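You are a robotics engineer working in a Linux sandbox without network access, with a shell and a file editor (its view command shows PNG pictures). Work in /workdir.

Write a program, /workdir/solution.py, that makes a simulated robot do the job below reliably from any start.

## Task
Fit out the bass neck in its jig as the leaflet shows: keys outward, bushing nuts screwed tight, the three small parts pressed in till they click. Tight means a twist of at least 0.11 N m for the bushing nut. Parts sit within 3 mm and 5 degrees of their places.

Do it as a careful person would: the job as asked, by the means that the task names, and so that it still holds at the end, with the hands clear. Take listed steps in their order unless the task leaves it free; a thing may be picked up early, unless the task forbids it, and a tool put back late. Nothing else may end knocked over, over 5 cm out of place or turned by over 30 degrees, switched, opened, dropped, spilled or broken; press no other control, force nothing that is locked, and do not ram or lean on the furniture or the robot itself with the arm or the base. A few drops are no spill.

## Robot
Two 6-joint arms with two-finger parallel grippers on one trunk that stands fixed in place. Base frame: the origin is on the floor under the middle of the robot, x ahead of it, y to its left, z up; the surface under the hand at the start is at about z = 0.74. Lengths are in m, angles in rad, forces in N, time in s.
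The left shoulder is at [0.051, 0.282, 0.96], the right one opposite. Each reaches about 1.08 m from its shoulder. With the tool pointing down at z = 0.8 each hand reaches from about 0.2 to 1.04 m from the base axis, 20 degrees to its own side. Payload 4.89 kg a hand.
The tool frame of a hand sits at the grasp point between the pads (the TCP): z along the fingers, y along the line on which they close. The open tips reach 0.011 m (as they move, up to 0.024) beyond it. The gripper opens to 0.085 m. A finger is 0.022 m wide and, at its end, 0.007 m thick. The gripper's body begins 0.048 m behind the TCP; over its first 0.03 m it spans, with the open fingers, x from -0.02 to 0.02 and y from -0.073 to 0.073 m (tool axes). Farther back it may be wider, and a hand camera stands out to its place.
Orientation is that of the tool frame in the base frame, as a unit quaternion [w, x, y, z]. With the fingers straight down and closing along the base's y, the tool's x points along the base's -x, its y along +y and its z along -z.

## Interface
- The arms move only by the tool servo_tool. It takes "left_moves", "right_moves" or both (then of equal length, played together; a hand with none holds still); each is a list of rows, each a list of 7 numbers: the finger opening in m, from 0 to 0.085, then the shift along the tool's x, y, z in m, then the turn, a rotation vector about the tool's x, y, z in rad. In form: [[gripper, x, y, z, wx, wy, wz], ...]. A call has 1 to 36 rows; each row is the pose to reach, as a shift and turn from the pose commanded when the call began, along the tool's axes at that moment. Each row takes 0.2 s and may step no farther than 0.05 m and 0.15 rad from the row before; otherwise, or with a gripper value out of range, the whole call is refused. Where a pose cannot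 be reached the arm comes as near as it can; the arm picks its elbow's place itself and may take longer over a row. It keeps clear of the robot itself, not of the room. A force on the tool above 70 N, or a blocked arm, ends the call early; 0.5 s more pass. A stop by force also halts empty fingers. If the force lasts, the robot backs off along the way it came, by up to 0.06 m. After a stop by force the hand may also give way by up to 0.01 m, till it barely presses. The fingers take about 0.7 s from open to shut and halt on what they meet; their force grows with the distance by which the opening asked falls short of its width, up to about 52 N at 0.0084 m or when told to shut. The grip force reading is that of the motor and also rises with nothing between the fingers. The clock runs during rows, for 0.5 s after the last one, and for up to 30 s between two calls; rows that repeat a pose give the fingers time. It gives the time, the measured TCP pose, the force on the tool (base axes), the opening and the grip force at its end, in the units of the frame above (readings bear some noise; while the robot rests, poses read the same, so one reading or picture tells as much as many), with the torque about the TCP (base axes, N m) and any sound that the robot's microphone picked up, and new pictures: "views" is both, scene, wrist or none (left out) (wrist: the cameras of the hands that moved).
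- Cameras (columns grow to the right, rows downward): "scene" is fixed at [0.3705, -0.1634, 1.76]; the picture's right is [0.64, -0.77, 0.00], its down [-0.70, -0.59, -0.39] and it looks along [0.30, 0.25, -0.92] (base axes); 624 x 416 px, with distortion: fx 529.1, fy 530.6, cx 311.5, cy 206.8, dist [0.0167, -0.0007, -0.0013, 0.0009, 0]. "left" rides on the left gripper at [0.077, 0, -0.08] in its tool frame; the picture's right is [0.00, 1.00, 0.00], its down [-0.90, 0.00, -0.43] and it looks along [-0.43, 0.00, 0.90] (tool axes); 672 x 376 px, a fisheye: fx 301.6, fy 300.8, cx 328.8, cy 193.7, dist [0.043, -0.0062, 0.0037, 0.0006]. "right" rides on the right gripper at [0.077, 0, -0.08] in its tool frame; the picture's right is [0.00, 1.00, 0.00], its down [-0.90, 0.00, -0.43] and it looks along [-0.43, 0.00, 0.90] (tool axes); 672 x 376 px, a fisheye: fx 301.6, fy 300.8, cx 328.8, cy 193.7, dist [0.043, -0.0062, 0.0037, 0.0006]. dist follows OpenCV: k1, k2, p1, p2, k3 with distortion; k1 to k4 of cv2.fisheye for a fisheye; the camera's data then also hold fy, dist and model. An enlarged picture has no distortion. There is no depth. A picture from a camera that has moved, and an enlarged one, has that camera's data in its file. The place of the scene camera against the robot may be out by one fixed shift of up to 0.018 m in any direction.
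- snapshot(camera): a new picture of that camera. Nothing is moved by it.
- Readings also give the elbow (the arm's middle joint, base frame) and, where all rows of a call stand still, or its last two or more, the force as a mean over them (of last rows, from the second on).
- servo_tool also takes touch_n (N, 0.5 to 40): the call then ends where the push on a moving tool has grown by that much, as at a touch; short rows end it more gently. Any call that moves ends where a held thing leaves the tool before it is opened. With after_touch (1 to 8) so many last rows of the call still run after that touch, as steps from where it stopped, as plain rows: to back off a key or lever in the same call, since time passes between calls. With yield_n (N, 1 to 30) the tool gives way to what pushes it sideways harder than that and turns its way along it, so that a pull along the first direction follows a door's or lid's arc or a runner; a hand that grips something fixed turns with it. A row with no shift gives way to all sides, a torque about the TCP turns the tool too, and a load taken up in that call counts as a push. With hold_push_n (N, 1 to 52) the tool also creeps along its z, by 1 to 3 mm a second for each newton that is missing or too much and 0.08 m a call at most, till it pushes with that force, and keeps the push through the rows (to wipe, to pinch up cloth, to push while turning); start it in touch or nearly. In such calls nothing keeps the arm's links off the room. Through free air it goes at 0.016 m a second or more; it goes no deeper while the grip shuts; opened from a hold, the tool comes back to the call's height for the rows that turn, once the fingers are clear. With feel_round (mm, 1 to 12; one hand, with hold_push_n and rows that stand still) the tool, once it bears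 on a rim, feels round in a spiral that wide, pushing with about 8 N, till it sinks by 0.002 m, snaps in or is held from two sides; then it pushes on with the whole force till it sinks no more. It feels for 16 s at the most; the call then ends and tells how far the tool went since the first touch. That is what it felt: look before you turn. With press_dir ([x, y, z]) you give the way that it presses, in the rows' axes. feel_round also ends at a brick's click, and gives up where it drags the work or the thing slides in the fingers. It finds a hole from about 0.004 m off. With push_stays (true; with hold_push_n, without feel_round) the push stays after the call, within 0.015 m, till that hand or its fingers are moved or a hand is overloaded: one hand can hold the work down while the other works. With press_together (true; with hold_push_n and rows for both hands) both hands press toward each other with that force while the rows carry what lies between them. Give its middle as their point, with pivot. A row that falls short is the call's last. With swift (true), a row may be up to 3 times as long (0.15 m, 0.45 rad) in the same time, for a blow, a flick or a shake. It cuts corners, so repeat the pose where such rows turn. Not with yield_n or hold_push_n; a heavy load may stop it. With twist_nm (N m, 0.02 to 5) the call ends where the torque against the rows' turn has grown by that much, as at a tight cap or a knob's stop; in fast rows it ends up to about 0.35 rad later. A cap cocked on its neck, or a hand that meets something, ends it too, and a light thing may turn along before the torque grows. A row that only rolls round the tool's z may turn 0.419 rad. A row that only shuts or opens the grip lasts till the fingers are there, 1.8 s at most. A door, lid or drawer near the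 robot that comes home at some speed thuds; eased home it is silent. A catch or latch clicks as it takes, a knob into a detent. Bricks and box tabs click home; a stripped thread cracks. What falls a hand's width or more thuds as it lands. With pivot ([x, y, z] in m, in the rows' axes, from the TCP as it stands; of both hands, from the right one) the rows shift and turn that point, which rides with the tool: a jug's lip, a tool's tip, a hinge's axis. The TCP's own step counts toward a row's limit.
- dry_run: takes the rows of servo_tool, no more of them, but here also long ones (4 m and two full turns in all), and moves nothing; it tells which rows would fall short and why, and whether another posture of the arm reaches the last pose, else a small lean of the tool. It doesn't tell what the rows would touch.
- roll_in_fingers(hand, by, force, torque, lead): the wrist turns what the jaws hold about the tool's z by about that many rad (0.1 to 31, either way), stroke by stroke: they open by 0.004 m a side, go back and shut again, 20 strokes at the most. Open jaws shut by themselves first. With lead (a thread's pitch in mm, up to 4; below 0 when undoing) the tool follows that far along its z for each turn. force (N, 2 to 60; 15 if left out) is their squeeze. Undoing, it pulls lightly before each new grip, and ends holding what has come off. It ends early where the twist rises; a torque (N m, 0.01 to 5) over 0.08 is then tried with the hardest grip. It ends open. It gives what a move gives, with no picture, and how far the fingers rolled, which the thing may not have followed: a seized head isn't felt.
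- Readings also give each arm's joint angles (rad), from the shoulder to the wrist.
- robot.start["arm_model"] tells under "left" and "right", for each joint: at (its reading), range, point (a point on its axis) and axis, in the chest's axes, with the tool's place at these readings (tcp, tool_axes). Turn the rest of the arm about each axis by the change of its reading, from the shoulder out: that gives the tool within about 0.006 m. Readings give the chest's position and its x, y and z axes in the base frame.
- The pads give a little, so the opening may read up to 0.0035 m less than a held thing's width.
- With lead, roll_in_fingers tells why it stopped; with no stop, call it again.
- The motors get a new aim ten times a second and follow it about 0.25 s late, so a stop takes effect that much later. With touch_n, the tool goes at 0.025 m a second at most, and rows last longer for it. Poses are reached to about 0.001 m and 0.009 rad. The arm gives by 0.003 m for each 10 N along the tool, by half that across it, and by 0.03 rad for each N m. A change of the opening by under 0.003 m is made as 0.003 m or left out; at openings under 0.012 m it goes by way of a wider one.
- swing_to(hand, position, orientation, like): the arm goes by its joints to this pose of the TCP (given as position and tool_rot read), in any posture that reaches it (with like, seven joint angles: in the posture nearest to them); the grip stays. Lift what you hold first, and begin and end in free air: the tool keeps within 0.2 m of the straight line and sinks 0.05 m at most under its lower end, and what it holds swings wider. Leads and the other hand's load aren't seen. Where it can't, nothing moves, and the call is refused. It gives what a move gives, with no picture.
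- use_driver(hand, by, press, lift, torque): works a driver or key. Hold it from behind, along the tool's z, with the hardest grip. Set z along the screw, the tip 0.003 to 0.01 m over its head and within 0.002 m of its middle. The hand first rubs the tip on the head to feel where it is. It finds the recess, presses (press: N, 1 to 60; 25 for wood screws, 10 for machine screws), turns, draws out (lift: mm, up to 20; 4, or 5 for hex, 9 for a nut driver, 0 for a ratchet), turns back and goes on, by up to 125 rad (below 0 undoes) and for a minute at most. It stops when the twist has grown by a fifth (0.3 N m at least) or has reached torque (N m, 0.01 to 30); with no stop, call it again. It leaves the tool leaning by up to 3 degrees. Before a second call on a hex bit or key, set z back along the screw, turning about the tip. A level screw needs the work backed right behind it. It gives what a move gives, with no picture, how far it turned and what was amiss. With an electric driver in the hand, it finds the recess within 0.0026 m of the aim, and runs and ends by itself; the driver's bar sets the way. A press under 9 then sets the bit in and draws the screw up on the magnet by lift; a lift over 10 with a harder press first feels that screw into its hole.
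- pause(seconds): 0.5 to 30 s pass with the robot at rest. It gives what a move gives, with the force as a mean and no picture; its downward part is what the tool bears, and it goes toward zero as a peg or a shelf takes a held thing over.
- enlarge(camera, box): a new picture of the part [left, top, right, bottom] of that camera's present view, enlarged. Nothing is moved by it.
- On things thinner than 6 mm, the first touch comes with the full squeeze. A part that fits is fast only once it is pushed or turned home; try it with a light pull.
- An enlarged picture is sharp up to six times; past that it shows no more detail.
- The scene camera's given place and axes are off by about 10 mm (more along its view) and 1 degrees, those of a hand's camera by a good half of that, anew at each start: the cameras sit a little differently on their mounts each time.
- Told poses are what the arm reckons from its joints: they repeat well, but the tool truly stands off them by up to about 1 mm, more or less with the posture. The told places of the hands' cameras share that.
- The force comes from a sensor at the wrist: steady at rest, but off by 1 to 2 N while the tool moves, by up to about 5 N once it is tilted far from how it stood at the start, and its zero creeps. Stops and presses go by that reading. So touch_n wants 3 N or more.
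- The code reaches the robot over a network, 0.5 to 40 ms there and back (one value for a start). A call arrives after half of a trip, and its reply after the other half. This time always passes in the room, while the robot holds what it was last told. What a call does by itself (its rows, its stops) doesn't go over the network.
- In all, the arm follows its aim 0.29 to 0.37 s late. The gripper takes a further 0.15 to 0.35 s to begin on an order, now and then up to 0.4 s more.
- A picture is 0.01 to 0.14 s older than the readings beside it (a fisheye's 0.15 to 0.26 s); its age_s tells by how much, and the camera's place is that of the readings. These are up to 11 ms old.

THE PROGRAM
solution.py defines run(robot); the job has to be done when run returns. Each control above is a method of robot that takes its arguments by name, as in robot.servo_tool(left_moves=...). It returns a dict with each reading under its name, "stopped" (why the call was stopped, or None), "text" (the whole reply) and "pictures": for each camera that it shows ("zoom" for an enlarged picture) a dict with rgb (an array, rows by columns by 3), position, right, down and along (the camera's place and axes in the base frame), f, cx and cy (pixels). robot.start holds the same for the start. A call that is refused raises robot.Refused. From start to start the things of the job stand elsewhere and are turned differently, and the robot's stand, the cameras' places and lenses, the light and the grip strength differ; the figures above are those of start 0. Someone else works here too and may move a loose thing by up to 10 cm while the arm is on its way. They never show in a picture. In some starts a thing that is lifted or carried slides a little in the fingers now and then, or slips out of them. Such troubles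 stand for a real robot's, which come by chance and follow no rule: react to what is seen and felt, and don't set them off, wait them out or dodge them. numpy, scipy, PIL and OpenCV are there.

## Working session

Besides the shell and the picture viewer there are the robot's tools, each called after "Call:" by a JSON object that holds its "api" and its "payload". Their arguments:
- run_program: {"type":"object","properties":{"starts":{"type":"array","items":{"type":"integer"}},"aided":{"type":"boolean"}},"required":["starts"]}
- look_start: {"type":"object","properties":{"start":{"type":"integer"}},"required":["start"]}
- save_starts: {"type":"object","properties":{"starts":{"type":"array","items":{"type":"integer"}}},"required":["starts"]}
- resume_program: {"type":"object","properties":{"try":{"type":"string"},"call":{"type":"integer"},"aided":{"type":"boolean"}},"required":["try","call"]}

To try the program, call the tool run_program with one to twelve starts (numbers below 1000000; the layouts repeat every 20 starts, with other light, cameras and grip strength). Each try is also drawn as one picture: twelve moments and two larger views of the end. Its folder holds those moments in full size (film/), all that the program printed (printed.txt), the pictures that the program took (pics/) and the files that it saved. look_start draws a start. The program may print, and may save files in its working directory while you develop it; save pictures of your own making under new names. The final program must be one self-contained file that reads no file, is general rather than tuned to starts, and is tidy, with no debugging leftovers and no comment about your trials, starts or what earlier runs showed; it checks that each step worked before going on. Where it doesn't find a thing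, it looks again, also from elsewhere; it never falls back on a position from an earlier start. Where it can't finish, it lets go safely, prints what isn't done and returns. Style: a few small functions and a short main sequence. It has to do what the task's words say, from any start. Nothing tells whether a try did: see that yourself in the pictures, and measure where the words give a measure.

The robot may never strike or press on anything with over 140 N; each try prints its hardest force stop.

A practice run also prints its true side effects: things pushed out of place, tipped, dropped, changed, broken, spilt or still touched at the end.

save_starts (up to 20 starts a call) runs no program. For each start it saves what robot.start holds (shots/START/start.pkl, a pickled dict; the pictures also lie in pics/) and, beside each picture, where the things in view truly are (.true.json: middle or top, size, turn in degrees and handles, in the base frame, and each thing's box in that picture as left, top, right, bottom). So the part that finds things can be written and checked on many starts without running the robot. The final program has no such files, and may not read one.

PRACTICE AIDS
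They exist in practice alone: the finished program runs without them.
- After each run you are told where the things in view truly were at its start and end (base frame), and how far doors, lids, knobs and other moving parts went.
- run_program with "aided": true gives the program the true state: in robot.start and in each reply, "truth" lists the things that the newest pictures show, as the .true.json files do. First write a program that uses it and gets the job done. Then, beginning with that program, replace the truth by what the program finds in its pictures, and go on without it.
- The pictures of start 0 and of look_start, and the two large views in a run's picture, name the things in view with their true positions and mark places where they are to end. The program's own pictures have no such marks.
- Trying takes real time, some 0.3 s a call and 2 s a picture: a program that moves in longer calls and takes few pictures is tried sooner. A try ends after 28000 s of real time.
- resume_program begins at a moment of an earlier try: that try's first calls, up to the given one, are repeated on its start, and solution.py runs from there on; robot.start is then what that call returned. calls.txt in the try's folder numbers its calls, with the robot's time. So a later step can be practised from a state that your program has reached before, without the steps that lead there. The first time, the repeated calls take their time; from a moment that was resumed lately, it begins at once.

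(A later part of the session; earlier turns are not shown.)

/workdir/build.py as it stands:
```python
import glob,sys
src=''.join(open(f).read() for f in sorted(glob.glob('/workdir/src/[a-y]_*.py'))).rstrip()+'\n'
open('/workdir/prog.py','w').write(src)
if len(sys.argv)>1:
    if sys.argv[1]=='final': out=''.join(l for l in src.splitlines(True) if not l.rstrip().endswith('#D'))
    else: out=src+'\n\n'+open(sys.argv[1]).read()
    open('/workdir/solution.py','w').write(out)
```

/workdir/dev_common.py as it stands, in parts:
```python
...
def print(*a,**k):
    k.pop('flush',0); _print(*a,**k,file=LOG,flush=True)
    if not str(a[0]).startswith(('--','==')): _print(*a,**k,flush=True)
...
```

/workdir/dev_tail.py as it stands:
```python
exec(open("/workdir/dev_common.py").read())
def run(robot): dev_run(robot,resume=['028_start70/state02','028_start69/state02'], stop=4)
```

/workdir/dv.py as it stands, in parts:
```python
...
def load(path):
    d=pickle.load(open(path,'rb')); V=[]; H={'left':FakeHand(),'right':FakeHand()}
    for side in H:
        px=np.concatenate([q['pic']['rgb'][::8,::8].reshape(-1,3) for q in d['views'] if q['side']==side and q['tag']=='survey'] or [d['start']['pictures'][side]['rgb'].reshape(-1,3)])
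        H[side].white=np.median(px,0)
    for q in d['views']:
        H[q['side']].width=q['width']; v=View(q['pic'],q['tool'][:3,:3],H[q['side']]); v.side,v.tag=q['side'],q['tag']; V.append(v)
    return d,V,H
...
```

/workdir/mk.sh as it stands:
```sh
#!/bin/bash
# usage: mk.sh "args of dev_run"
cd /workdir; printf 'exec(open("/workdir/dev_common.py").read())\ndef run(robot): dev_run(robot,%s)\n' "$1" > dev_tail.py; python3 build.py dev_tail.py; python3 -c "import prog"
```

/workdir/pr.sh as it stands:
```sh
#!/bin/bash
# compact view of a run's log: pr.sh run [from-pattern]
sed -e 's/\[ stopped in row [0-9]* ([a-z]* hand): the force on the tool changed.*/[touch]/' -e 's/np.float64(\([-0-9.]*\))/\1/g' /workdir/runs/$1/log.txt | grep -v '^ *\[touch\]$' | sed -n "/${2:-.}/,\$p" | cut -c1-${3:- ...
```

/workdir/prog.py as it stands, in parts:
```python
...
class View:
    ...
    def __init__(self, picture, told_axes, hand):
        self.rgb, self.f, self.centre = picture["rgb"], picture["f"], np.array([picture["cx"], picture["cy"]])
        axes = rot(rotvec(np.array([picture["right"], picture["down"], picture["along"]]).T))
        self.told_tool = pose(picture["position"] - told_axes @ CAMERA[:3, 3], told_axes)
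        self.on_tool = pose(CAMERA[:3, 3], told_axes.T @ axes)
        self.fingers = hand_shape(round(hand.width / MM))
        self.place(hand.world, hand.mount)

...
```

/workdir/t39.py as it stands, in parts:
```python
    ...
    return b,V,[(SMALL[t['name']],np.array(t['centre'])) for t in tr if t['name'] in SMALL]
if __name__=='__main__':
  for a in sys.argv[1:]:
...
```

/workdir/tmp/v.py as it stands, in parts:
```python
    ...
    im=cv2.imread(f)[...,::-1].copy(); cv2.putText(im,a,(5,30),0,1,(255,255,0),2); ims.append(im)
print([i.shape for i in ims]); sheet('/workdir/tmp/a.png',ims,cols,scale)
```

View /workdir/runs/032_start101/film.png

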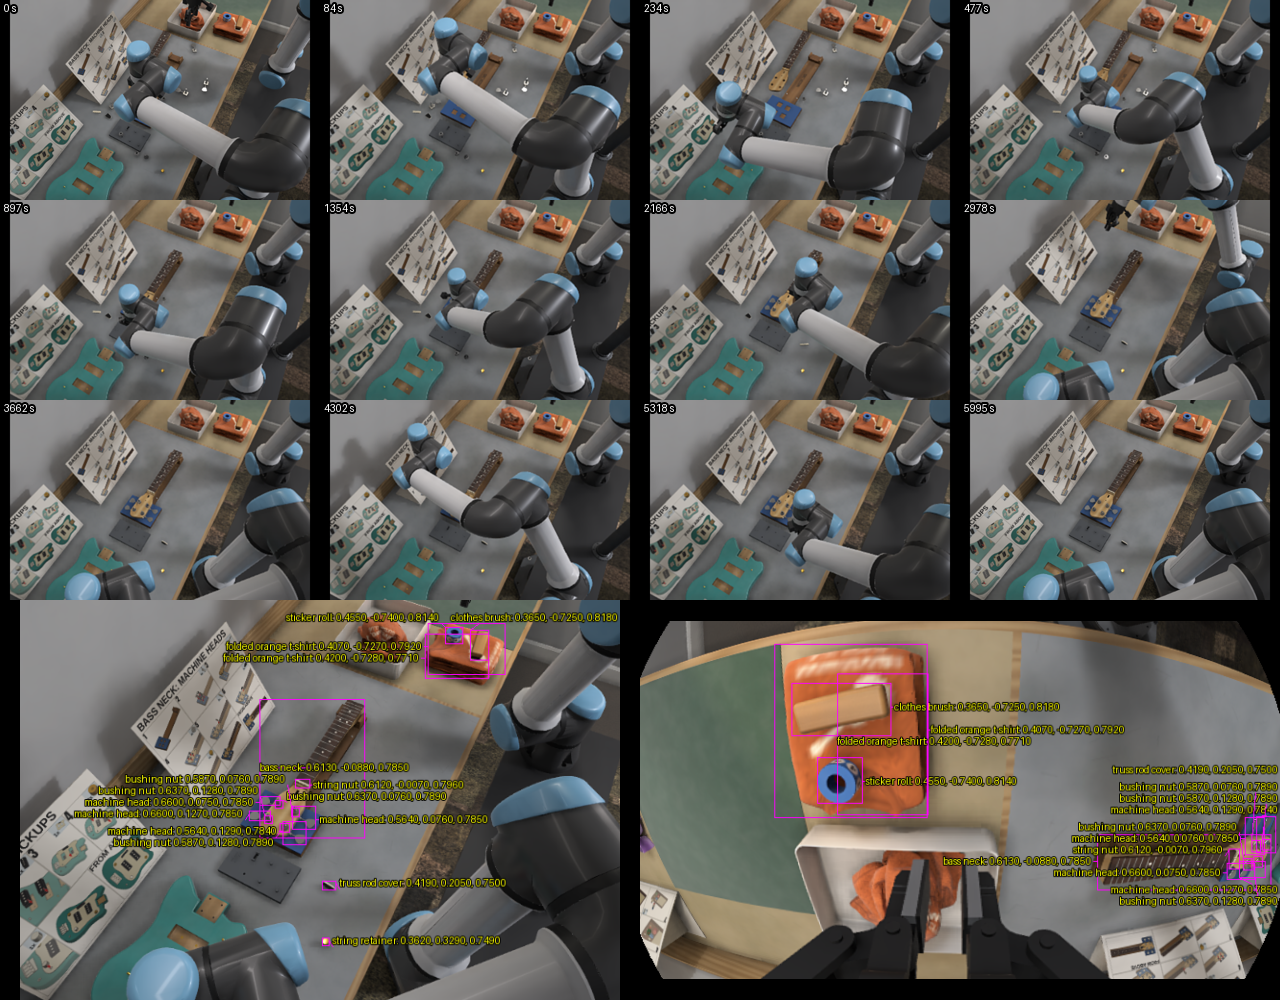

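```bash
cd /workdir && cat > fp.py <<'E'
"pictures of a final run: fp.py RUN list a b | show scale cols n n n"
import sys,glob,json,numpy as np,cv2
def meta(run):
    out={}
    for f in glob.glob(f'/workdir/runs/{run}/pics/*_zoom.json'):
        j=json.load(open(f)); n=int(f.split('/')[-1].split('_')[0]); out[n]=j
    return dict(sorted(out.items()))
def calls(run):
    return [(int(l.split()[0]),float(l.split()[1]) if l.split()[1][0].isdigit() else None) for l in open(f'/workdir/runs/{run}/calls.txt') if 'enlarge' in l]
def img(run,n): return cv2.imread(f'/workdir/runs/{run}/pics/{n:03d}_zoom.png')
if __name__=='__main__':
    run=sys.argv[1]; M=meta(run); C=dict(zip(M,calls(run)))
    if sys.argv[2]=='list':
        for n,j in M.items():
            if int(sys.argv[3])<=C[n][0]<=int(sys.argv[4]):
                h,w=img(run,n).shape[:2]; d=np.array(j['along'])+np.array(j['right'])*(w/2-j['cx'])/j['f']+np.array(j['down'])*(h/2-j['cy'])/j['f']
                p=np.array(j['position']); q=p+d*(0.75-p[2])/d[2]
                print(n,'call',C[n],'eye',(p*1e3).round().astype(int),'at',(q[:2]*1e3).round().astype(int),'f',round(j['f']))
    else:
        s,cols=float(sys.argv[3]),int(sys.argv[4]); ims=[]
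        for n in map(int,sys.argv[5:]):
            im=img(run,n); cv2.putText(im,str(n),(5,30),0,1,(0,255,255),2); ims.append(cv2.resize(im,None,fx=s,fy=s,interpolation=cv2.INTER_AREA))
        h=max(i.shape[0] for i in ims); w=max(i.shape[1] for i in ims); rows=-(-len(ims)//cols); A=np.zeros((h*rows,w*cols,3),np.uint8)
        for k,i in enumerate(ims): A[k//cols*h:k//cols*h+i.shape[0],k%cols*w:k%cols*w+i.shape[1]]=i
        cv2.imwrite('/workdir/tmp/a.png',A)
E
python3 fp.py 032_start101 list 440 1240
```

```text
491 call (440, 867.8) eye [ 494  221 1035] at [575 215] f 606
493 call (442, 870.3) eye [ 594  220 1036] at [675 215] f 609
495 call (444, 872.8) eye [ 595  320 1035] at [674 315] f 608
497 call (446, 875.3) eye [ 494  320 1035] at [574 314] f 606
499 call (448, 879.3) eye [507 206 952] at [550 251] f 1171
502 call (451, 885.6) eye [507 296 951] at [542 243] f 1170
505 call (454, 892.2) eye [508 206 951] at [549 250] f 1170
509 call (457, 898.5) eye [507 295 950] at [542 244] f 1170
511 call (459, 903.5) eye [468 246 908] at [549 246] f 1593
526 call (474, 922.5) eye [573 168 942] at [689  90] f 1230
531 call (479, 927.8) eye [570 172 929] at [677  98] f 1230
544 call (491, 946.3) eye [574 169 932] at [653 115] f 1551
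563 call (508, 1084.5) eye [574 169 932] at [653 116] f 1552
567 call (512, 1088.2) eye [574 169 932] at [653 115] f 1564
595 call (539, 1217.2) eye [574 168 932] at [653 116] f 1551
598 call (542, 1223.0) eye [508 -70 936] at [547 -27] f 1171
601 call (545, 1229.4) eye [508  21 936] at [541 -27] f 1171
603 call (547, 1234.0) eye [468 -32 895] at [543 -28] f 1592
614 call (557, 1248.3) eye [522 167 940] at [638  92] f 1230
619 call (562, 1253.6) eye [519 170 929] at [626 100] f 1230
626 call (569, 1266.8) eye [524 169 931] at [602 115] f 1551
669 call (610, 1475.8) eye [524 167 932] at [603 115] f 1551
672 call (613, 1481.7) eye [476 268 938] at [516 312] f 1180
675 call (616, 1488.0) eye [475 358 938] at [509 312] f 1178
677 call (618, 1493.7) eye [502 389 896] at [508 316] f 1593
694 call (634, 1518.8) eye [ 313  188 1035] at [394 182] f 609
696 call (636, 1521.3) eye [ 413  188 1035] at [494 183] f 606
698 call (638, 1523.8) eye [ 413  288 1035] at [493 283] f 606
700 call (640, 1526.3) eye [ 313  288 1035] at [393 282] f 606
702 call (642, 1530.3) eye [433 217 938] at [472 260] f 1170
705 call (645, 1536.7) eye [433 307 938] at [466 260] f 1178
708 call (648, 1543.2) eye [433 218 938] at [472 261] f 1180
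711 call (651, 1549.6) eye [433 308 937] at [465 259] f 1171
713 call (653, 1554.9) eye [396 239 896] at [469 258] f 1592
723 call (663, 1569.7) eye [573 115 942] at [689  38] f 1230
728 call (668, 1575.0) eye [570 119 929] at [678  47] f 1230
744 call (683, 1596.5) eye [574 117 933] at [653  63] f 1552
781 call (718, 1796.9) eye [574 117 933] at [654  63] f 1551
784 call (721, 1802.7) eye [428 262 938] at [467 305] f 1170
787 call (724, 1809.1) eye [428 353 939] at [460 305] f 1179
790 call (727, 1817.9) eye [464 232 896] at [467 307] f 1592
801 call (738, 1835.4) eye [523 115 942] at [638  40] f 1230
806 call (743, 1840.7) eye [523 119 931] at [626  48] f 1230
814 call (751, 1855.1) eye [526 116 934] at [603  63] f 1551
859 call (794, 2062.8) eye [526 116 933] at [604  62] f 1551
862 call (797, 2068.7) eye [789 173 932] at [828 214] f 1179
865 call (800, 2075.0) eye [789 263 931] at [821 217] f 1171
868 call (803, 2081.5) eye [755 185 889] at [822 211] f 1133
879 call (814, 2099.5) eye [ 687  167 1035] at [767 162] f 606
881 call (816, 2102.0) eye [ 786  167 1035] at [867 162] f 607
883 call (818, 2104.7) eye [ 688  267 1056] at [869 262] f 731
885 call (820, 2106.8) eye [ 686  267 1034] at [768 262] f 606
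887 call (822, 2110.8) eye [791 167 932] at [829 209] f 1171
890 call (825, 2117.2) eye [791 257 932] at [823 210] f 1179
893 call (828, 2123.7) eye [790 167 932] at [829 209] f 1171
896 call (831, 2130.1) eye [790 257 933] at [822 210] f 1171
898 call (833, 2133.6) eye [787 296 873] at [820 217] f 1114
914 call (849, 2163.7) eye [ 293  140 1035] at [374 135] f 606
917 call (851, 2166.2) eye [ 392  140 1036] at [473 135] f 609
919 call (853, 2168.7) eye [ 393  240 1035] at [474 235] f 606
921 call (855, 2171.2) eye [ 293  240 1035] at [373 235] f 609
923 call (857, 2175.4) eye [381 165 936] at [421 208] f 1171
926 call (860, 2181.7) eye [381 255 936] at [414 208] f 1179
929 call (863, 2188.3) eye [382 165 935] at [420 207] f 1171
932 call (866, 2194.7) eye [381 255 935] at [414 208] f 1171
935 call (869, 2201.0) eye [352 172 894] at [418 206] f 1133
946 call (880, 2219.6) eye [ 280  160 1035] at [361 155] f 610
948 call (882, 2222.1) eye [ 380  160 1035] at [461 154] f 606
950 call (884, 2224.6) eye [ 380  260 1035] at [461 255] f 610
952 call (886, 2227.1) eye [ 280  260 1035] at [361 255] f 607
954 call (888, 2231.3) eye [380 167 935] at [420 208] f 1179
957 call (891, 2237.6) eye [381 256 935] at [415 209] f 1172
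960 call (894, 2244.3) eye [380 166 935] at [420 208] f 1180
963 call (897, 2250.6) eye [381 256 935] at [413 208] f 1171
966 call (900, 2257.3) eye [481 250 895] at [416 215] f 1133
979 call (912, 2280.9) eye [ 280  161 1035] at [360 156] f 607
981 call (914, 2283.4) eye [ 380  162 1035] at [460 156] f 610
983 call (916, 2285.9) eye [ 380  261 1036] at [460 256] f 610
985 call (918, 2288.4) eye [ 280  262 1035] at [360 256] f 609
987 call (920, 2292.6) eye [381 166 936] at [420 209] f 1179
990 call (923, 2299.0) eye [380 257 936] at [413 209] f 1171
993 call (926, 2305.6) eye [380 166 935] at [420 208] f 1171
996 call (929, 2312.0) eye [380 256 935] at [413 209] f 1179
998 call (931, 2315.0) eye [376 276 892] at [412 211] f 1133
1009 call (942, 2335.2) eye [ 280  161 1036] at [360 155] f 609
1011 call (944, 2337.7) eye [ 381  161 1036] at [460 156] f 609
1013 call (946, 2340.2) eye [ 381  261 1036] at [460 256] f 609
1015 call (948, 2342.7) eye [ 281  261 1036] at [360 255] f 609
1017 call (950, 2346.9) eye [383 166 937] at [422 208] f 1180
1020 call (953, 2353.2) eye [383 255 937] at [415 208] f 1171
1023 call (956, 2359.9) eye [383 166 936] at [422 208] f 1179
1026 call (959, 2366.3) eye [383 256 936] at [415 208] f 1170
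1032 call (965, 2383.0) eye [458 141 894] at [418 215] f 1072
1054 call (986, 2423.7) eye [387 159 937] at [426 201] f 1180
1057 call (989, 2430.0) eye [387 249 937] at [419 202] f 1178
1059 call (991, 2433.2) eye [357 242 896] at [419 202] f 1140
1074 call (1006, 2456.4) eye [ 286  154 1037] at [366 148] f 611
1076 call (1008, 2458.9) eye [ 387  153 1037] at [466 148] f 611
1078 call (1010, 2461.4) eye [ 387  254 1037] at [466 248] f 611
1080 call (1012, 2463.9) eye [ 287  254 1037] at [366 248] f 611
1082 call (1014, 2468.2) eye [388 159 937] at [425 202] f 1178
1085 call (1017, 2474.6) eye [387 250 937] at [419 202] f 1179
1088 call (1020, 2481.3) eye [387 160 936] at [426 202] f 1178
1091 call (1023, 2487.6) eye [388 249 936] at [419 202] f 1186
1097 call (1029, 2505.1) eye [489 162 895] at [417 210] f 1058
1108 call (1040, 2523.8) eye [535  -9 927] at [689 -19] f 795
1115 call (1046, 2530.2) eye [539 -12 915] at [683 -23] f 795
1129 call (1060, 2548.4) eye [536  -9 943] at [650 -15] f 1038
1134 call (1065, 2562.8) eye [716 163 935] at [754 207] f 1179
1137 call (1068, 2569.2) eye [716 253 935] at [748 207] f 1177
1139 call (1070, 2573.2) eye [683 225 894] at [752 205] f 1193
1159 call (1090, 2606.9) eye [387 159 935] at [426 201] f 1170
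1162 call (1093, 2613.3) eye [387 249 935] at [420 202] f 1180
1164 call (1095, 2619.1) eye [ 285  153 1035] at [366 148] f 609
1166 call (1097, 2621.6) eye [ 385  154 1035] at [466 149] f 609
1168 call (1099, 2624.1) eye [ 385  254 1035] at [465 249] f 609
1170 call (1101, 2626.6) eye [ 286  254 1035] at [366 249] f 609
1172 call (1103, 2635.1) eye [570  20 979] at [619  72] f 1180
1175 call (1106, 2641.5) eye [571 109 980] at [610  51] f 1171
1178 call (1109, 2650.4) eye [566 317 940] at [606 361] f 1180
1181 call (1112, 2656.8) eye [567 408 940] at [600 360] f 1170
1185 call (1115, 2665.2) eye [383 162 940] at [423 205] f 1171
1188 call (1118, 2671.5) eye [383 251 939] at [417 204] f 1178
1191 call (1121, 2679.9) eye [503  89 940] at [543 133] f 1179
1194 call (1124, 2686.2) eye [503 180 940] at [536 131] f 1170
1197 call (1127, 2694.7) eye [494 237 940] at [534 280] f 1171
1200 call (1130, 2701.0) eye [494 326 940] at [527 278] f 1171
1203 call (1133, 2711.1) eye [ 293 -440 1036] at [ 380 -446] f 585
1205 call (1135, 2713.8) eye [ 427 -440 1036] at [ 513 -446] f 585
1207 call (1137, 2716.4) eye [ 560 -440 1035] at [ 647 -446] f 585
1209 call (1139, 2719.2) eye [ 693 -439 1035] at [ 780 -447] f 586
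1211 call (1141, 2721.8) eye [ 693 -306 1036] at [ 780 -313] f 588
1213 call (1143, 2724.6) eye [ 560 -306 1035] at [ 647 -313] f 586
1215 call (1145, 2727.2) eye [ 426 -306 1036] at [ 513 -313] f 588
1217 call (1147, 2729.9) eye [ 293 -306 1035] at [ 380 -313] f 586
1219 call (1149, 2732.7) eye [ 293 -173 1035] at [ 379 -180] f 585
1221 call (1151, 2735.3) eye [ 426 -174 1036] at [ 513 -180] f 585
1223 call (1153, 2738.1) eye [ 559 -172 1036] at [ 646 -180] f 588
1225 call (1155, 2740.8) eye [ 693 -173 1036] at [ 780 -180] f 585
1230 call (1160, 2756.2) eye [ 694  -38 1034] at [775 -41] f 609
1232 call (1162, 2758.9) eye [ 561  -37 1034] at [642 -41] f 606
1234 call (1164, 2761.6) eye [ 428  -37 1035] at [509 -42] f 609
1236 call (1166, 2764.3) eye [ 295  -36 1035] at [375 -41] f 606
1238 call (1168, 2767.0) eye [ 295   96 1035] at [375  92] f 606
1240 call (1170, 2769.7) eye [ 428   96 1036] at [509  93] f 606
1242 call (1172, 2772.4) eye [ 562   96 1035] at [643  92] f 607
1244 call (1174, 2775.1) eye [ 695   96 1035] at [776  92] f 610
1246 call (1176, 2777.8) eye [ 696  229 1035] at [776 225] f 607
1248 call (1178, 2780.5) eye [ 562  230 1035] at [643 225] f 610
1250 call (1180, 2783.2) eye [ 429  230 1036] at [509 226] f 606
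1252 call (1182, 2785.9) eye [ 295  230 1036] at [376 226] f 610
1254 call (1184, 2788.6) eye [ 296  363 1036] at [375 358] f 609
1256 call (1186, 2791.3) eye [ 429  363 1036] at [509 359] f 610
1258 call (1188, 2794.0) eye [ 562  363 1036] at [643 359] f 607
1260 call (1190, 2796.1) eye [ 596  363 1057] at [777 359] f 729
1263 call (1192, 2827.3) eye [383 161 940] at [424 205] f 1171
1266 call (1195, 2833.7) eye [385 251 941] at [418 203] f 1178
1269 call (1198, 2842.1) eye [636 376 940] at [676 421] f 1180
1272 call (1201, 2848.4) eye [636 466 940] at [670 419] f 1170
1275 call (1204, 2856.8) eye [583 320 940] at [622 364] f 1180
1278 call (1207, 2863.2) eye [583 410 941] at [615 363] f 1178
1281 call (1210, 2871.6) eye [589 374 941] at [628 418] f 1180
1284 call (1213, 2878.0) eye [589 464 941] at [622 416] f 1178
1287 call (1216, 2886.0) eye [755  48 953] at [868 105] f 1389
1290 call (1219, 2892.2) eye [787 203 954] at [862 104] f 1398
1295 call (1224, 2912.2) eye [762 -60 954] at [882  -2] f 1324
1297 call (1226, 2916.7) eye [762  60 954] at [877  -8] f 1333
1299 call (1228, 2923.4) eye [ 722 -202  958] at [ 922 -100] f 1668
1302 call (1231, 2930.4) eye [778  69 958] at [ 912 -109] f 1653
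1307 call (1236, 2946.2) eye [645 338 940] at [686 383] f 1180
1310 call (1239, 2952.5) eye [645 427 941] at [679 380] f 1178
```

```bash
cd /workdir && python3 fp.py 032_start101 show 0.5 4 862 868 890 898 926 935 957 966 990 998 1020 1032 1054 1059 1085 1097 1134 1139 1159 1162
```

```text
(no output)
```

View /workdir/tmp/a.png

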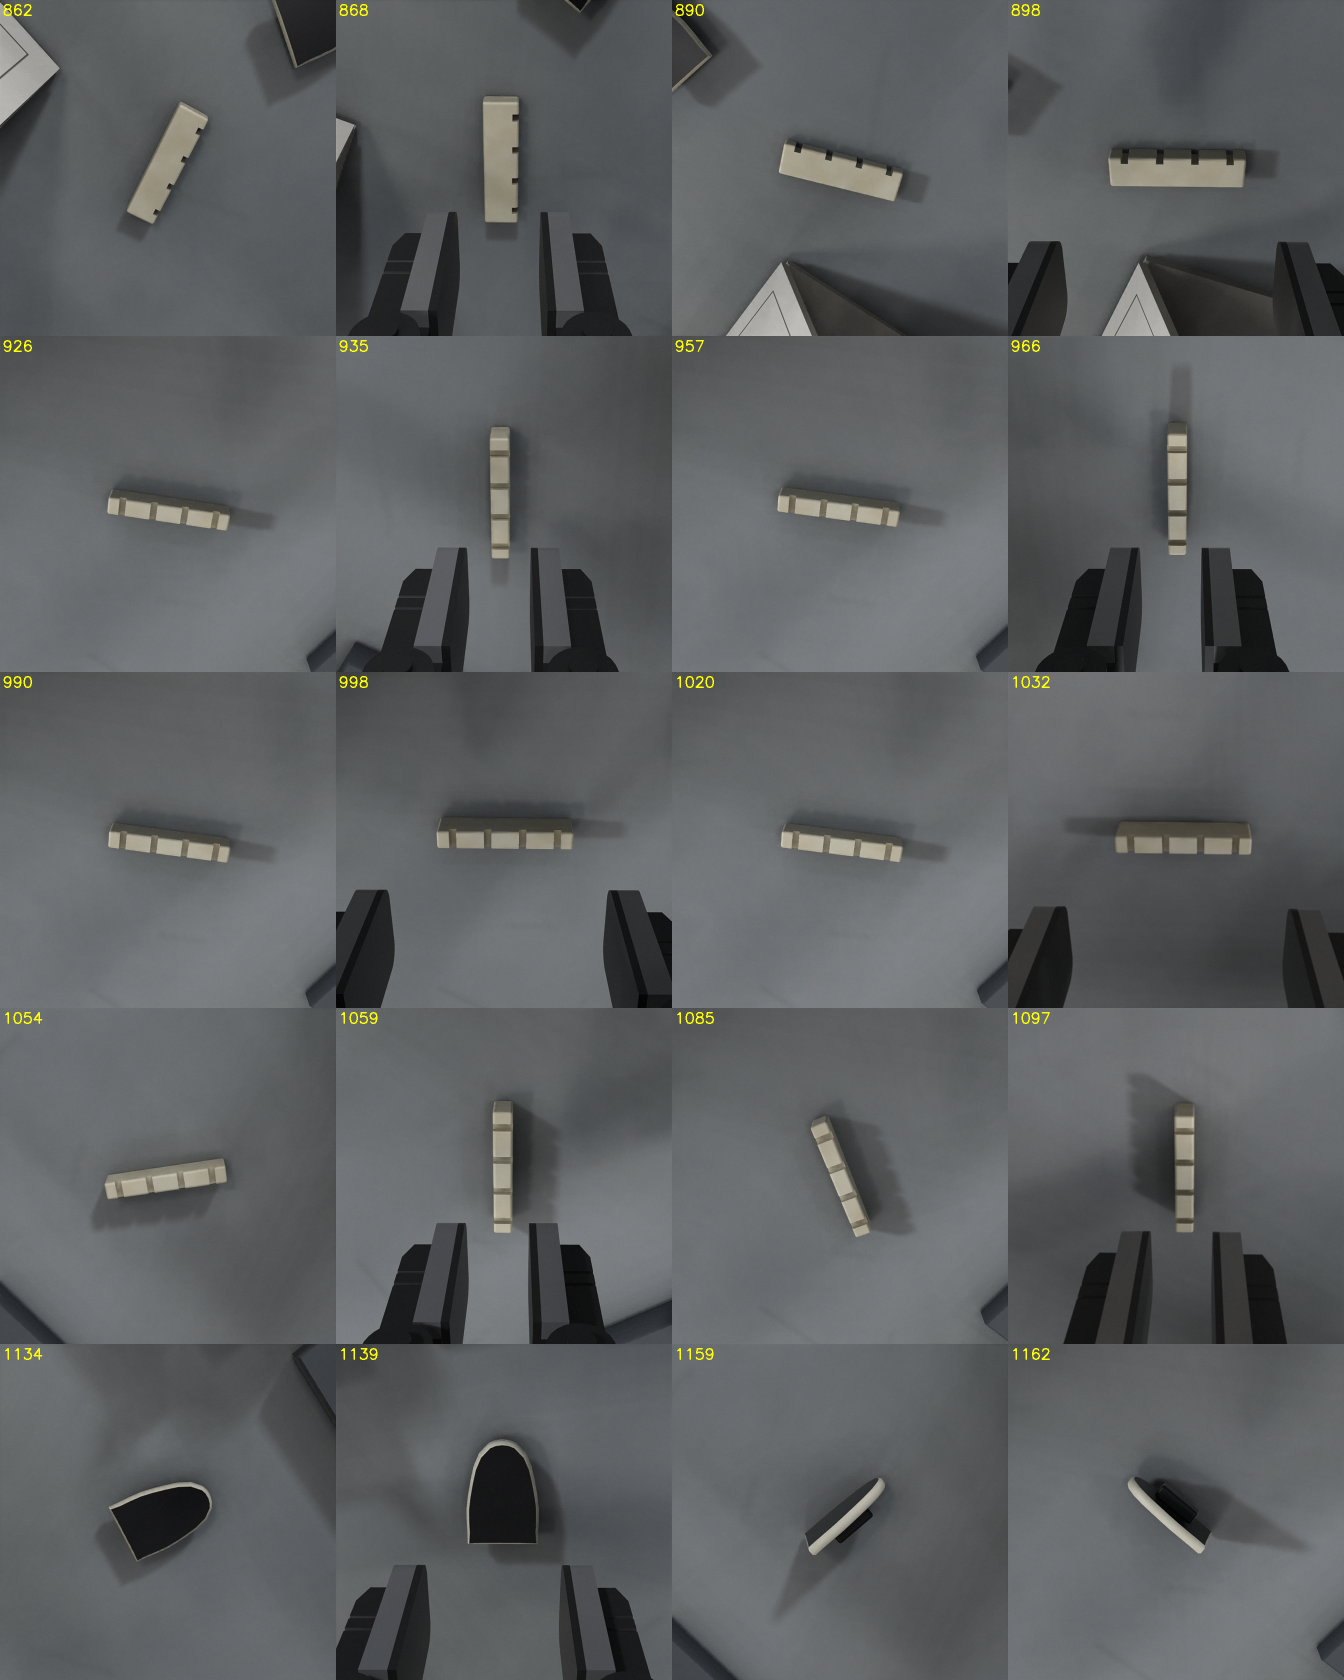

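```bash
cd /workdir && sed -n '803,814p;869,880p;931,942p;1070,1090p' runs/032_start101/calls.txt; python3 fp.py 032_start119 list 0 3000 | awk '{gsub(/[][(),]/," "); print}' | awk '{x=$(NF-3); y=$(NF-2); if ((x-373)^2+(y-50)^2<60^2) print}' | head -40
```

```text
803 2081.5 s enlarge
804 2082.8 s servo_tool
805 2085.1 s servo_tool
806 2086.3 s servo_tool
807 2087.6 s servo_tool
808 2089.6 s servo_tool
809 2091.0 s servo_tool
810 2092.9 s servo_tool
811 2096.0 s servo_tool
812 2096.8 s servo_tool
813 2099.5 s servo_tool
814 2099.5 s enlarge
869 2201.0 s enlarge
870 2202.3 s servo_tool
871 2204.6 s servo_tool
872 2205.8 s servo_tool
873 2207.1 s servo_tool
874 2209.2 s servo_tool
875 2210.6 s servo_tool
876 2212.9 s servo_tool
877 2215.8 s servo_tool
878 2216.7 s servo_tool
879 2219.5 s servo_tool
880 2219.6 s enlarge
931 2315.0 s enlarge
932 2316.3 s servo_tool
933 2318.6 s servo_tool
934 2319.9 s servo_tool
935 2321.1 s servo_tool
936 2323.6 s servo_tool
937 2325.1 s servo_tool
938 2327.5 s servo_tool
939 2330.4 s servo_tool
940 2331.3 s servo_tool
941 2335.1 s servo_tool
942 2335.2 s enlarge
1070 2573.2 s enlarge
1071 2574.4 s servo_tool
1072 2576.7 s servo_tool
1073 2578.0 s servo_tool
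1074 2579.1 s servo_tool
1075 2580.1 s servo_tool
1076 2581.6 s servo_tool
1077 2583.6 s servo_tool
1078 2585.1 s servo_tool
1079 2586.6 s servo_tool
1080 2589.1 s servo_tool
1081 2590.1 s servo_tool
1082 2593.8 s servo_tool
1083 2595.1 s servo_tool
1084 2596.5 s servo_tool
1085 2598.5 s servo_tool
1086 2600.3 s servo_tool
1087 2602.0 s servo_tool
1088 2602.9 s servo_tool
1089 2606.9 s servo_tool
1090 2606.9 s enlarge
184 call  152  330.1  eye  355 -33 959  at  395  20  f 1080
187 call  155  336.5  eye  355  60 959  at  398  10  f 1080
231 call  194  503.8  eye  356 -32 958  at  395  20  f 1072
234 call  197  510.2  eye  355  60 958  at  398  10  f 1074
237 call  199  513.9  eye  356  82 916  at  403  -1  f 613
732 call  673  1756.8  eye  335   7 943  at  371  56  f 1080
735 call  676  1763.2  eye  334 100 942  at  374  53  f 1080
745 call  686  1791.0  eye  332   7 942  at  367  56  f 1080
748 call  689  1797.4  eye  332 100 941  at  371  54  f 1080
751 call  692  1806.6  eye  335   6 941  at  372  55  f 1074
754 call  695  1813.0  eye  335  98 942  at  374  53  f 1073
764 call  705  1832.0  eye  335   6 942  at  371  55  f 1080
768 call  708  1838.4  eye  334  98 942  at  374  53  f 1080
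771 call  711  1847.4  eye  335   5 941  at  371  55  f 1080
774 call  714  1853.8  eye  335  98 941  at  374  53  f 1080
784 call  724  1872.8  eye  334   6 941  at  371  55  f 1074
787 call  727  1879.2  eye  335  98 942  at  374  53  f 1080
790 call  730  1888.6  eye  335   6 942  at  371  55  f 1074
793 call  733  1895.0  eye  335  98 942  at  374  53  f 1074
803 call  743  1922.0  eye  332   5 941  at  368  54  f 1080
806 call  746  1928.4  eye  332  98 942  at  372  53  f 1080
810 call  749  1938.0  eye  335   6 941  at  371  54  f 1080
813 call  752  1944.3  eye  334  97 941  at  374  52  f 1079
823 call  762  1963.5  eye  334   6 942  at  371  55  f 1080
826 call  765  1969.9  eye  335  98 942  at  374  52  f 1080
829 call  768  1979.2  eye  335   5 941  at  371  55  f 1074
832 call  771  1985.6  eye  335  98 942  at  374  53  f 1074
842 call  781  2012.8  eye  332   6 941  at  369  55  f 1080
845 call  784  2019.2  eye  332  98 942  at  372  53  f 1080
923 call  860  2193.5  eye  332   7 942  at  369  56  f 1080
926 call  863  2199.9  eye  331  98 942  at  372  54  f 1079
1020 call  955  2418.1  eye  332   3 942  at  368  53  f 1080
1023 call  958  2424.5  eye  331  95 943  at  372  51  f 1079
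1128 call  1062  2679.3  eye  332   5 942  at  368  56  f 1081
1132 call  1065  2685.7  eye  332  98 942  at  372  54  f 1078
1186 call  1119  2820.2  eye  335   5 943  at  372  55  f 1081
1190 call  1122  2826.5  eye  335  97 944  at  374  53  f 1077
1274 call  1205  3025.9  eye  332   8 941  at  368  56  f 1074
1277 call  1208  3032.2  eye  333 101 941  at  372  54  f 1072
1378 call  1308  3266.5  eye  334   4 943  at  368  53  f 1085
```

```bash
cd /workdir && python3 fp.py 032_start119 list 560 690; python3 fp.py 032_start119 show 0.5 4 732 735 745 748
```

```text
615 call (561, 1288.5) eye [470 169 934] at [563 118] f 1399
644 call (588, 1480.8) eye [470 169 934] at [564 118] f 1408
647 call (591, 1487.0) eye [660 -24 952] at [737  76] f 1290
650 call (594, 1494.2) eye [660 172 952] at [740  75] f 1299
653 call (597, 1500.4) eye [662  63 897] at [743  77] f 1432
663 call (607, 1514.3) eye [520 116 942] at [661  40] f 1072
669 call (612, 1519.5) eye [517 119 932] at [650  46] f 1072
684 call (627, 1541.0) eye [522 115 938] at [612  66] f 1408
729 call (670, 1751.0) eye [522 115 937] at [613  66] f 1407
732 call (673, 1756.8) eye [335   7 943] at [371  56] f 1080
735 call (676, 1763.2) eye [334 100 942] at [374  53] f 1080
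737 call (678, 1769.9) eye [ 233    3 1037] at [314   7] f 573
739 call (680, 1772.4) eye [ 333    3 1036] at [414   6] f 570
741 call (682, 1774.9) eye [ 332  103 1036] at [414 107] f 570
743 call (684, 1777.4) eye [ 232  104 1037] at [314 106] f 573
745 call (686, 1791.0) eye [332   7 942] at [367  56] f 1080
748 call (689, 1797.4) eye [332 100 941] at [371  54] f 1080
```

View /workdir/tmp/a.png

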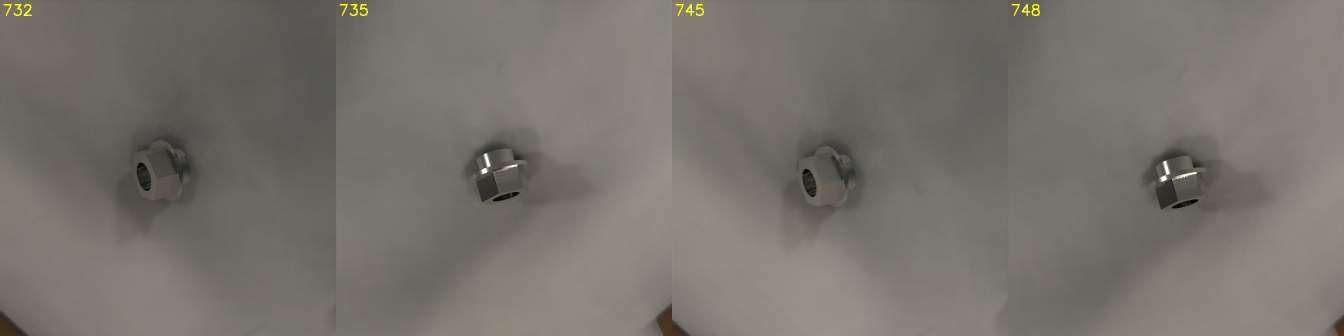

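```bash
cd /workdir && ./mk.sh "roll=()"
```

```text
(no output)
```

Call:
{"api": "run_program", "payload": {"starts": [101,119], "aided": true}}

```text
start 101: the program ran to its end; ended at 2911 s after 1436 calls; force stops 0; side effects: none; picture: runs/033_start101/film.png
truly, at the start (base frame, m): bass neck middle [0.742, -0.24, 0.752], turned -85.0 degrees; machine head middle [0.763, 0.128, 0.766], turned 165.0 degrees; machine head middle [0.475, -0.115, 0.766], turned -92.0 degrees; machine head middle [0.554, -0.455, 0.766], turned -148.0 degrees; machine head middle [0.374, -0.211, 0.766], turned 12.0 degrees; bushing nut middle [0.543, -0.026, 0.748], turned -145.0 degrees; bushing nut middle [0.631, 0.267, 0.76], turned 134.0 degrees; bushing nut middle [0.512, 0.313, 0.748], turned 36.0 degrees; bushing nut middle [0.463, 0.306, 0.748], turned -179.0 degrees; string nut middle [0.823, 0.215, 0.743], turned -65.0 degrees; truss rod cover middle [0.751, 0.208, 0.744], turned -14.0 degrees; string retainer middle [0.362, 0.329, 0.749], turned 64.0 degrees; parts board middle [0.595, 0.245, 0.749], turned -90.0 degrees; orange t-shirt middle [0.678, -0.676, 0.776], its own corners (two of the hem, then the upper outer ends) [[0.599, -0.68, 0.745], [0.671, -0.672, 0.745], [0.727, -0.774, 0.745], [0.623, -0.599, 0.745]], the middle of its top edge [0.762, -0.699, 0.749], 21% lying open
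truly, at the end (base frame, m): bass neck middle [0.612, -0.088, 0.785], turned -90.0 degrees; machine head middle [0.659, 0.128, 0.784], turned -90.0 degrees; machine head middle [0.563, 0.129, 0.784], turned 90.0 degrees; machine head middle [0.564, 0.076, 0.784], turned 90.0 degrees; machine head middle [0.66, 0.076, 0.784], turned -91.0 degrees; bushing nut middle [0.586, 0.128, 0.795], turned 180.0 degrees; bushing nut middle [0.636, 0.129, 0.795], turned 150.0 degrees; bushing nut middle [0.637, 0.076, 0.795], turned 119.0 degrees; bushing nut middle [0.587, 0.076, 0.795], turned 120.0 degrees; string nut middle [0.611, -0.006, 0.796], turned 90.0 degrees; truss rod cover middle [0.421, 0.154, 0.75], turned -29.0 degrees; string retainer middle [0.362, 0.329, 0.749], turned 64.0 degrees; clothes brush middle [0.365, -0.725, 0.818], turned -82.0 degrees; sticker roll middle [0.455, -0.74, 0.814], turned -90.0 degrees; folded orange t-shirt middle [0.407, -0.727, 0.792], turned -90.0 degrees; folded orange t-shirt middle [0.42, -0.728, 0.771], turned -89.0 degrees
Trouble: the machine head is not where it was
Trouble: the string nut is not in the hand
Trouble: the string nut is not in the hand
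Trouble: the string nut has slipped out
Trouble: the truss rod cover is not in the hand
Trouble: the truss rod cover sits askew in the fingers
Trouble: no loose truss rod cover is found
Trouble: no loose truss rod cover is found
Trouble: no loose truss rod cover is found
Trouble: no loose truss rod cover is found
Trouble: no loose truss rod cover is found
Trouble: no loose truss rod cover is found
Trouble: no loose truss rod cover is found
Trouble: no loose truss rod cover is found
RESULT left: [10, 11] real 2566 s

start 119: the program ran to its end; ended at 3324 s after 1499 calls; force stops 1, the hardest at 70 N; side effects: none; picture: runs/033_start119/film.png
truly, at the start (base frame, m): bass neck middle [0.693, -0.236, 0.752], turned -91.0 degrees; machine head middle [0.422, -0.105, 0.766], turned -173.0 degrees; machine head middle [0.392, -0.011, 0.766], turned 177.0 degrees; machine head middle [0.392, -0.254, 0.766], turned 57.0 degrees; machine head middle [0.483, -0.341, 0.766], turned 79.0 degrees; bushing nut middle [0.397, 0.165, 0.748], turned -89.0 degrees; bushing nut middle [0.691, 0.214, 0.748], turned 100.0 degrees; bushing nut middle [0.612, 0.005, 0.75], turned 134.0 degrees; bushing nut middle [0.739, 0.073, 0.748], turned -141.0 degrees; string nut middle [0.636, 0.301, 0.754], turned 4.0 degrees; truss rod cover middle [0.546, -0.018, 0.756], turned -87.0 degrees; string retainer middle [0.324, 0.141, 0.749], turned 38.0 degrees; parts board middle [0.544, 0.248, 0.749], turned -86.0 degrees; bass body middle [0.586, 0.527, 0.767], turned -90.0 degrees; bass body leaflet middle [0.874, 0.52, 0.879], turned -90.0 degrees
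truly, at the end (base frame, m): bass neck middle [0.562, -0.087, 0.785], turned -90.0 degrees; machine head middle [0.515, 0.128, 0.784], turned 90.0 degrees; machine head middle [0.611, 0.128, 0.784], turned -90.0 degrees; machine head middle [0.611, 0.076, 0.784], turned -90.0 degrees; machine head middle [0.514, 0.076, 0.784], turned 91.0 degrees; bushing nut middle [0.538, 0.128, 0.795], turned -120.0 degrees; bushing nut middle [0.588, 0.128, 0.795], turned 60.0 degrees; bushing nut middle [0.537, 0.076, 0.795], turned 119.0 degrees; bushing nut middle [0.588, 0.076, 0.795], turned 179.0 degrees; string nut middle [0.551, 0.0, 0.799], turned -93.0 degrees; truss rod cover middle [0.422, -0.048, 0.744], turned -60.0 degrees; string retainer middle [0.324, 0.141, 0.749], turned 38.0 degrees; sticker roll middle [0.405, -0.74, 0.814], turned -90.0 degrees; clothes brush middle [0.315, -0.725, 0.818], turned -82.0 degrees; folded orange t-shirt middle [0.357, -0.727, 0.792], turned -90.0 degrees; folded orange t-shirt middle [0.37, -0.728, 0.771], turned -89.0 degrees
Trouble: the jig is not ready for the neck
Trouble: no loose bushing nut is found
Trouble: no loose bushing nut is found
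Trouble: the bushing nut has slipped out
Trouble: the string nut has slipped out
Trouble: the string nut has slipped out
Trouble: the string nut has slipped out
Trouble: no loose string nut is found
Trouble: the string nut cannot be gripped
Trouble: the string nut cannot be gripped
Trouble: the string nut cannot be gripped
Trouble: the string nut cannot be gripped
Trouble: the string nut cannot be gripped
Trouble: the string nut cannot be gripped
RESULT left: [9, 10, 11] real 2935 s
```

```bash
cd /workdir; ./pr.sh 033_start101 "" 170 | grep -v "spot\|sight\|inspect\|merit\|  head " | sed -n '1,140p'
```

```text
    survey 28 [26]
    big bass neck 0.81 [725.1 -52.6 740. ] yaw -85.1 tilt 0.0
    big parts board 0.70 [594.7 243.4 740. ] yaw -90.1 tilt 0.0
    examine 1.44 ('string retainer', '[361.1 326.8 740.2] yaw -176.2 tilt 0.3') [54, 55]
    examine 1.14 ('bushing nut', '[462.7 304.1 740.7] yaw -119.4 tilt 1.4') [56, 57]
    examine 1.11 ('bushing nut', '[542.6 -27.8 740.3] yaw -144.7 tilt 0.6') [58, 59]
    examine 1.24 ('bushing nut', '[630.9 265.1 752.4] yaw -165.1 tilt 1.6') [60, 61]
    examine 1.16 ('machine head', '[ 378.  -234.7  740.1] yaw 11.6 tilt 0.1') [62, 63]
    examine 1.15 ('machine head', '[ 451.4 -116.3  740.6] yaw -92.4 tilt 0.1') [64, 65]
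    examine 1.15 ('machine head', '[ 540.6 -437.1  740.7] yaw -148.0 tilt 0.1') [66, 67]
    examine 1.07 ('machine head', '[768.  148.5 740.3] yaw 165.6 tilt 0.6') [68, 69]
    examine 1.20 ('string nut', '[826.8 209.4 741.7] yaw 114.0 tilt 89.3') [70]
    examine 1.18 ('bushing nut', '[511.9 310.7 740.2] yaw 36.8 tilt 1.6') [71, 72]
    examine 1.40 ('truss rod cover', '[751.1 205.8 739.9] yaw -13.5 tilt 0.0') [73, 74]
== state 0 at call 189, real 308 s, cpu 41 s, sim None
    
-- step 0 machine head
    examine 1.17 ('machine head', '[768.2 148.4 740.2] yaw 165.8 tilt 0.2') [75, 76]
    pick left machine head 77 e 0.14 [ 0.8 -0.3 -0. ] yaw -74
Trouble: the machine head is not where it was
== state 1 at call 199, real 323 s, cpu 42 s, sim 430.5
    
-- step 0 machine head
    examine 0.12 ('machine head', '[783.6 130.1 778.1] yaw 130.1 tilt 101.7') [78, 79]
    survey 4 [80]
    examine 1.20 ('machine head', '[757.8  95.8 740.2] yaw 167.5 tilt 0.3') [84, 85]
    examine 1.19 ('machine head', '[757.8  95.7 740.2] yaw 167.5 tilt 0.3') [86, 87]
    pick left machine head 88 e 0.70 [-0.1 -0.1  0. ] yaw -72
      down False [ 0.4 -0.3 -0.1]
      grip 9.1 of 9.5 38.6 [ 0.2  0.3 -0.4] [ 0.3 -0.3 -0.1]
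    rim [0.2 0.3 0.6] [ 0.3 -0.3  0. ]
    in [ 0.2 -0.3  0.1] [-1.   0.2  8.5]
== state 2 at call 262, real 411 s, cpu 50 s, sim None
    
-- step 1 machine head
    examine 1.14 ('machine head', '[ 451.2 -116.2  740.7] yaw -92.4 tilt 0.1') [92, 93]
    pick left machine head 94 e 0.58 [ 0.9  0.3 -0. ] yaw -122
      down False [-0.   0.1 -0.3]
      grip 9.1 of 9.5 38.9 [ 0.2 -0.4 -0.2] [-0.   0.1 -0.3]
    rim [0.3 0.2 2.2] [ 0.9 -0.1 -0.7]
    in [ 0.4  0.2 -0.8] [1.3 1.9 6.5]
== state 3 at call 298, real 471 s, cpu 52 s, sim None
    
-- step 2 machine head
    examine 1.16 ('machine head', '[ 378.  -234.7  740. ] yaw 11.0 tilt 0.2') [98, 99]
    pick right machine head 100 e 0.55 [0.2 0.  0. ] yaw 71
      down False [0.3 0.4 0.2]
      grip 9.1 of 9.5 38.8 [-0.3 -0.2  0.1] [0.4 0.4 0.2]
    rim [-0.  -0.2  0.2] [-0.5 -0.2  0.9]
    in [0.3 0.2 0.2] [-2.1 -0.9  7.8]
== state 4 at call 344, real 539 s, cpu 53 s, sim None
    
-- step 3 machine head
    examine 1.16 ('machine head', '[ 540.8 -437.2  740.4] yaw -148.0 tilt 0.1') [104, 105]
    pick right machine head 106 e 0.60 [0.3 0.3 0. ] yaw 62
      down False [ 0.5 -0.1  0.5]
      grip 9.1 of 9.5 38.9 [0.  0.  0.2] [0.4 0.  0.5]
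    rim [0.2 0.2 0.4] [-0.3  0.   1. ]
    in [-0.1 -0.1 -0.2] [-1.2 -1.6  6.7]
== state 5 at call 388, real 592 s, cpu 55 s, sim None
    
-- step 4 bass neck
    neck 0.85 [724.2 -52.7 741.2] yaw -84.9 tilt 0.8 [112, 113, 114]
    pick right bass neck 115 e 0.77 [ 0.4 -0.   0. ] yaw 95
      down False [0.8 1.1 0.2]
      grip 46.3 of 46.3 38.3 [-0.5  0.1  0.4] [0.7 0.6 0.2]
      load [-0.2 -0.2 -3.6] [ 0.07 -0.02 -0.02]
    neck in [0.8 0.4 1. ] [-0.6  0.2 -2.3] [ 0.   -0.1   0.08]
    neck 0.79 [612.7 100.4 773. ] yaw -90.3 tilt 0.1 [118, 119, 120]
== state 6 at call 457, real 697 s, cpu 58 s, sim None
    
-- step 5 bushing nut
    examine 1.21 ('bushing nut', '[630.8 265.2 752.7] yaw -164.9 tilt 1.7') [123, 124]
    pick left bushing nut 125 e 0.75 [-0.3 -0.1 -0. ] yaw -15
      down False [0.3 0.4 0.3]
      grip 16.1 of 16.0 38.7 [-0.5 -0.7  0.1] [0.3 0.4 0.4]
    rim [-0.1 -0.7  0.5] [-0.5 -0.4  1.3]
    in [-0.5  0.1  5.4] [-2.4  0.4  7.2]
== state 7 at call 497, real 764 s, cpu 59 s, sim None
    
-- step 6 bushing nut
    examine 1.10 ('bushing nut', '[543.  -27.9 740.6] yaw -144.7 tilt 1.6') [129, 130]
    pick left bushing nut 131 e 0.79 [-0.2  0.1 -0. ] yaw 5
      down False [ 0.2 -0.1 -0.3]
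      grip 16.1 of 16.0 38.8 [ 0.  -0.1  0.4] [ 0.1 -0.1 -0.4]
    rim [ 0.8 -0.2  0.8] [-0.2  0.   0.9]
    in [-0.5 -0.   4.9] [-2.4 -0.4  7.6]
== state 8 at call 534, real 826 s, cpu 60 s, sim None
    
-- step 7 bushing nut
    examine 1.17 ('bushing nut', '[511.7 311.1 740.3] yaw -143.2 tilt 0.9') [135, 136]
    pick left bushing nut 137 e 0.85 [-0.  -0.1  0. ] yaw -83
      down False [ 0.1 -0.2  0.5]
      grip 18.5 of 18.5 38.9 [-0.5 -1.1 -0.2] [ 0.1 -0.2  0.5]
    set down [421.6 200.2 740. ] yaw -60.0 tilt 0.0 [-0.3  0.1  0.3] yaw -0 pitch 0
    examine 1.20 ('bushing nut', '[420.8 200.9 740.6] yaw 60.1 tilt 0.1') [139, 140]
    pick left bushing nut 141 e 0.72 [ 0.1 -0.2 -0. ] yaw -30
      down False [-0.3  0.1 -0.4]
      grip 16.1 of 16.0 39.0 [-0.4 -0.6  0.2] [-0.3  0.1 -0.4]
    rim [0.6 0.3 0.3] [-0.5 -0.6  0.9]
    in [-0.5  0.1  4.9] [-4.4 -0.5  7.4]
== state 9 at call 586, real 921 s, cpu 64 s, sim None
    
-- step 8 bushing nut
    examine 1.23 ('bushing nut', '[462.4 304.4 740.6] yaw 1.0 tilt 0.9') [145, 146]
    pick left bushing nut 147 e 0.82 [ 0.1 -0.3 -0. ] yaw 31
      down False [ 0.4 -0.3 -0.7]
      grip 16.1 of 16.0 38.7 [-0.9 -0.7  0.1] [ 0.4 -0.3 -0.7]
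    rim [-0.1 -0.3  0.3] [-0.4 -0.8  0.5]
    in [-0.5 -0.1  5.2] [-3.4  0.5  9.4]
== state 10 at call 623, real 984 s, cpu 66 s, sim None
    
-- step 9 string nut
    examine 1.35 ('string nut', '[825.3 207.6 742.9] yaw 114.6 tilt 88.1') [151, 152]
    pick left string nut 153 e 0.89 [-0.3  0.1 -0. ] yaw 25
      down False [0.4 0.1 0.3]
      grip 0.0 of 11.1 29.2 [-0.7 -0.5  0.9] [0.3 0.1 0.7]
Trouble: the string nut is not in the hand
== state 11 at call 648, real 1019 s, cpu 67 s, sim 1195.3
    
-- step 9 string nut
    survey 4 [154]
    examine 1.35 ('string nut', '[828.2 203.2 742.4] yaw 114.1 tilt 88.0') [158, 159]
    examine 1.32 ('string nut', '[828.3 202.9 742.1] yaw 113.9 tilt 88.3') [160, 161]
    pick left string nut 162 e 0.82 [-0.1 -0.3  0. ] yaw -66
      down False [-0.2  0.  -4.1]
      grip 43.2 of 42.8 22.3 [-0.8 -0.5  2.3] [ 0.1  0.3 -3.1]
    set down [422.4 198.9 746.1] yaw 119.6 tilt 16.3 [ 0.4 -0.4 -1.9] yaw -60 pitch -62
    examine 1.33 ('string nut', '[421.1 200.6 740.2] yaw 119.5 tilt 1.2') [164, 165]
    pick left string nut 166 e 0.90 [-0.  -0.1  0. ] yaw 30
      down False [-0.  -0.2  0.4]
      grip 0.0 of 6.0 28.8 [-1.7 -0.5  3.1] [-0.8 -0.8  1.3]
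Trouble: the string nut is not in the hand
== state 12 at call 702, real 1106 s, cpu 70 s, sim 1295.3
    
-- step 9 string nut
    survey 4 [167]
    examine 1.31 ('string nut', '[422.  200.9 740.1] yaw 119.8 tilt 0.4') [171, 172]
    examine 1.27 ('string nut', '[422.  200.8 739.3] yaw 119.8 tilt 0.5') [173, 174]
    pick left string nut 175 e 0.91 [-0.6 -0.4  0. ] yaw -150
```

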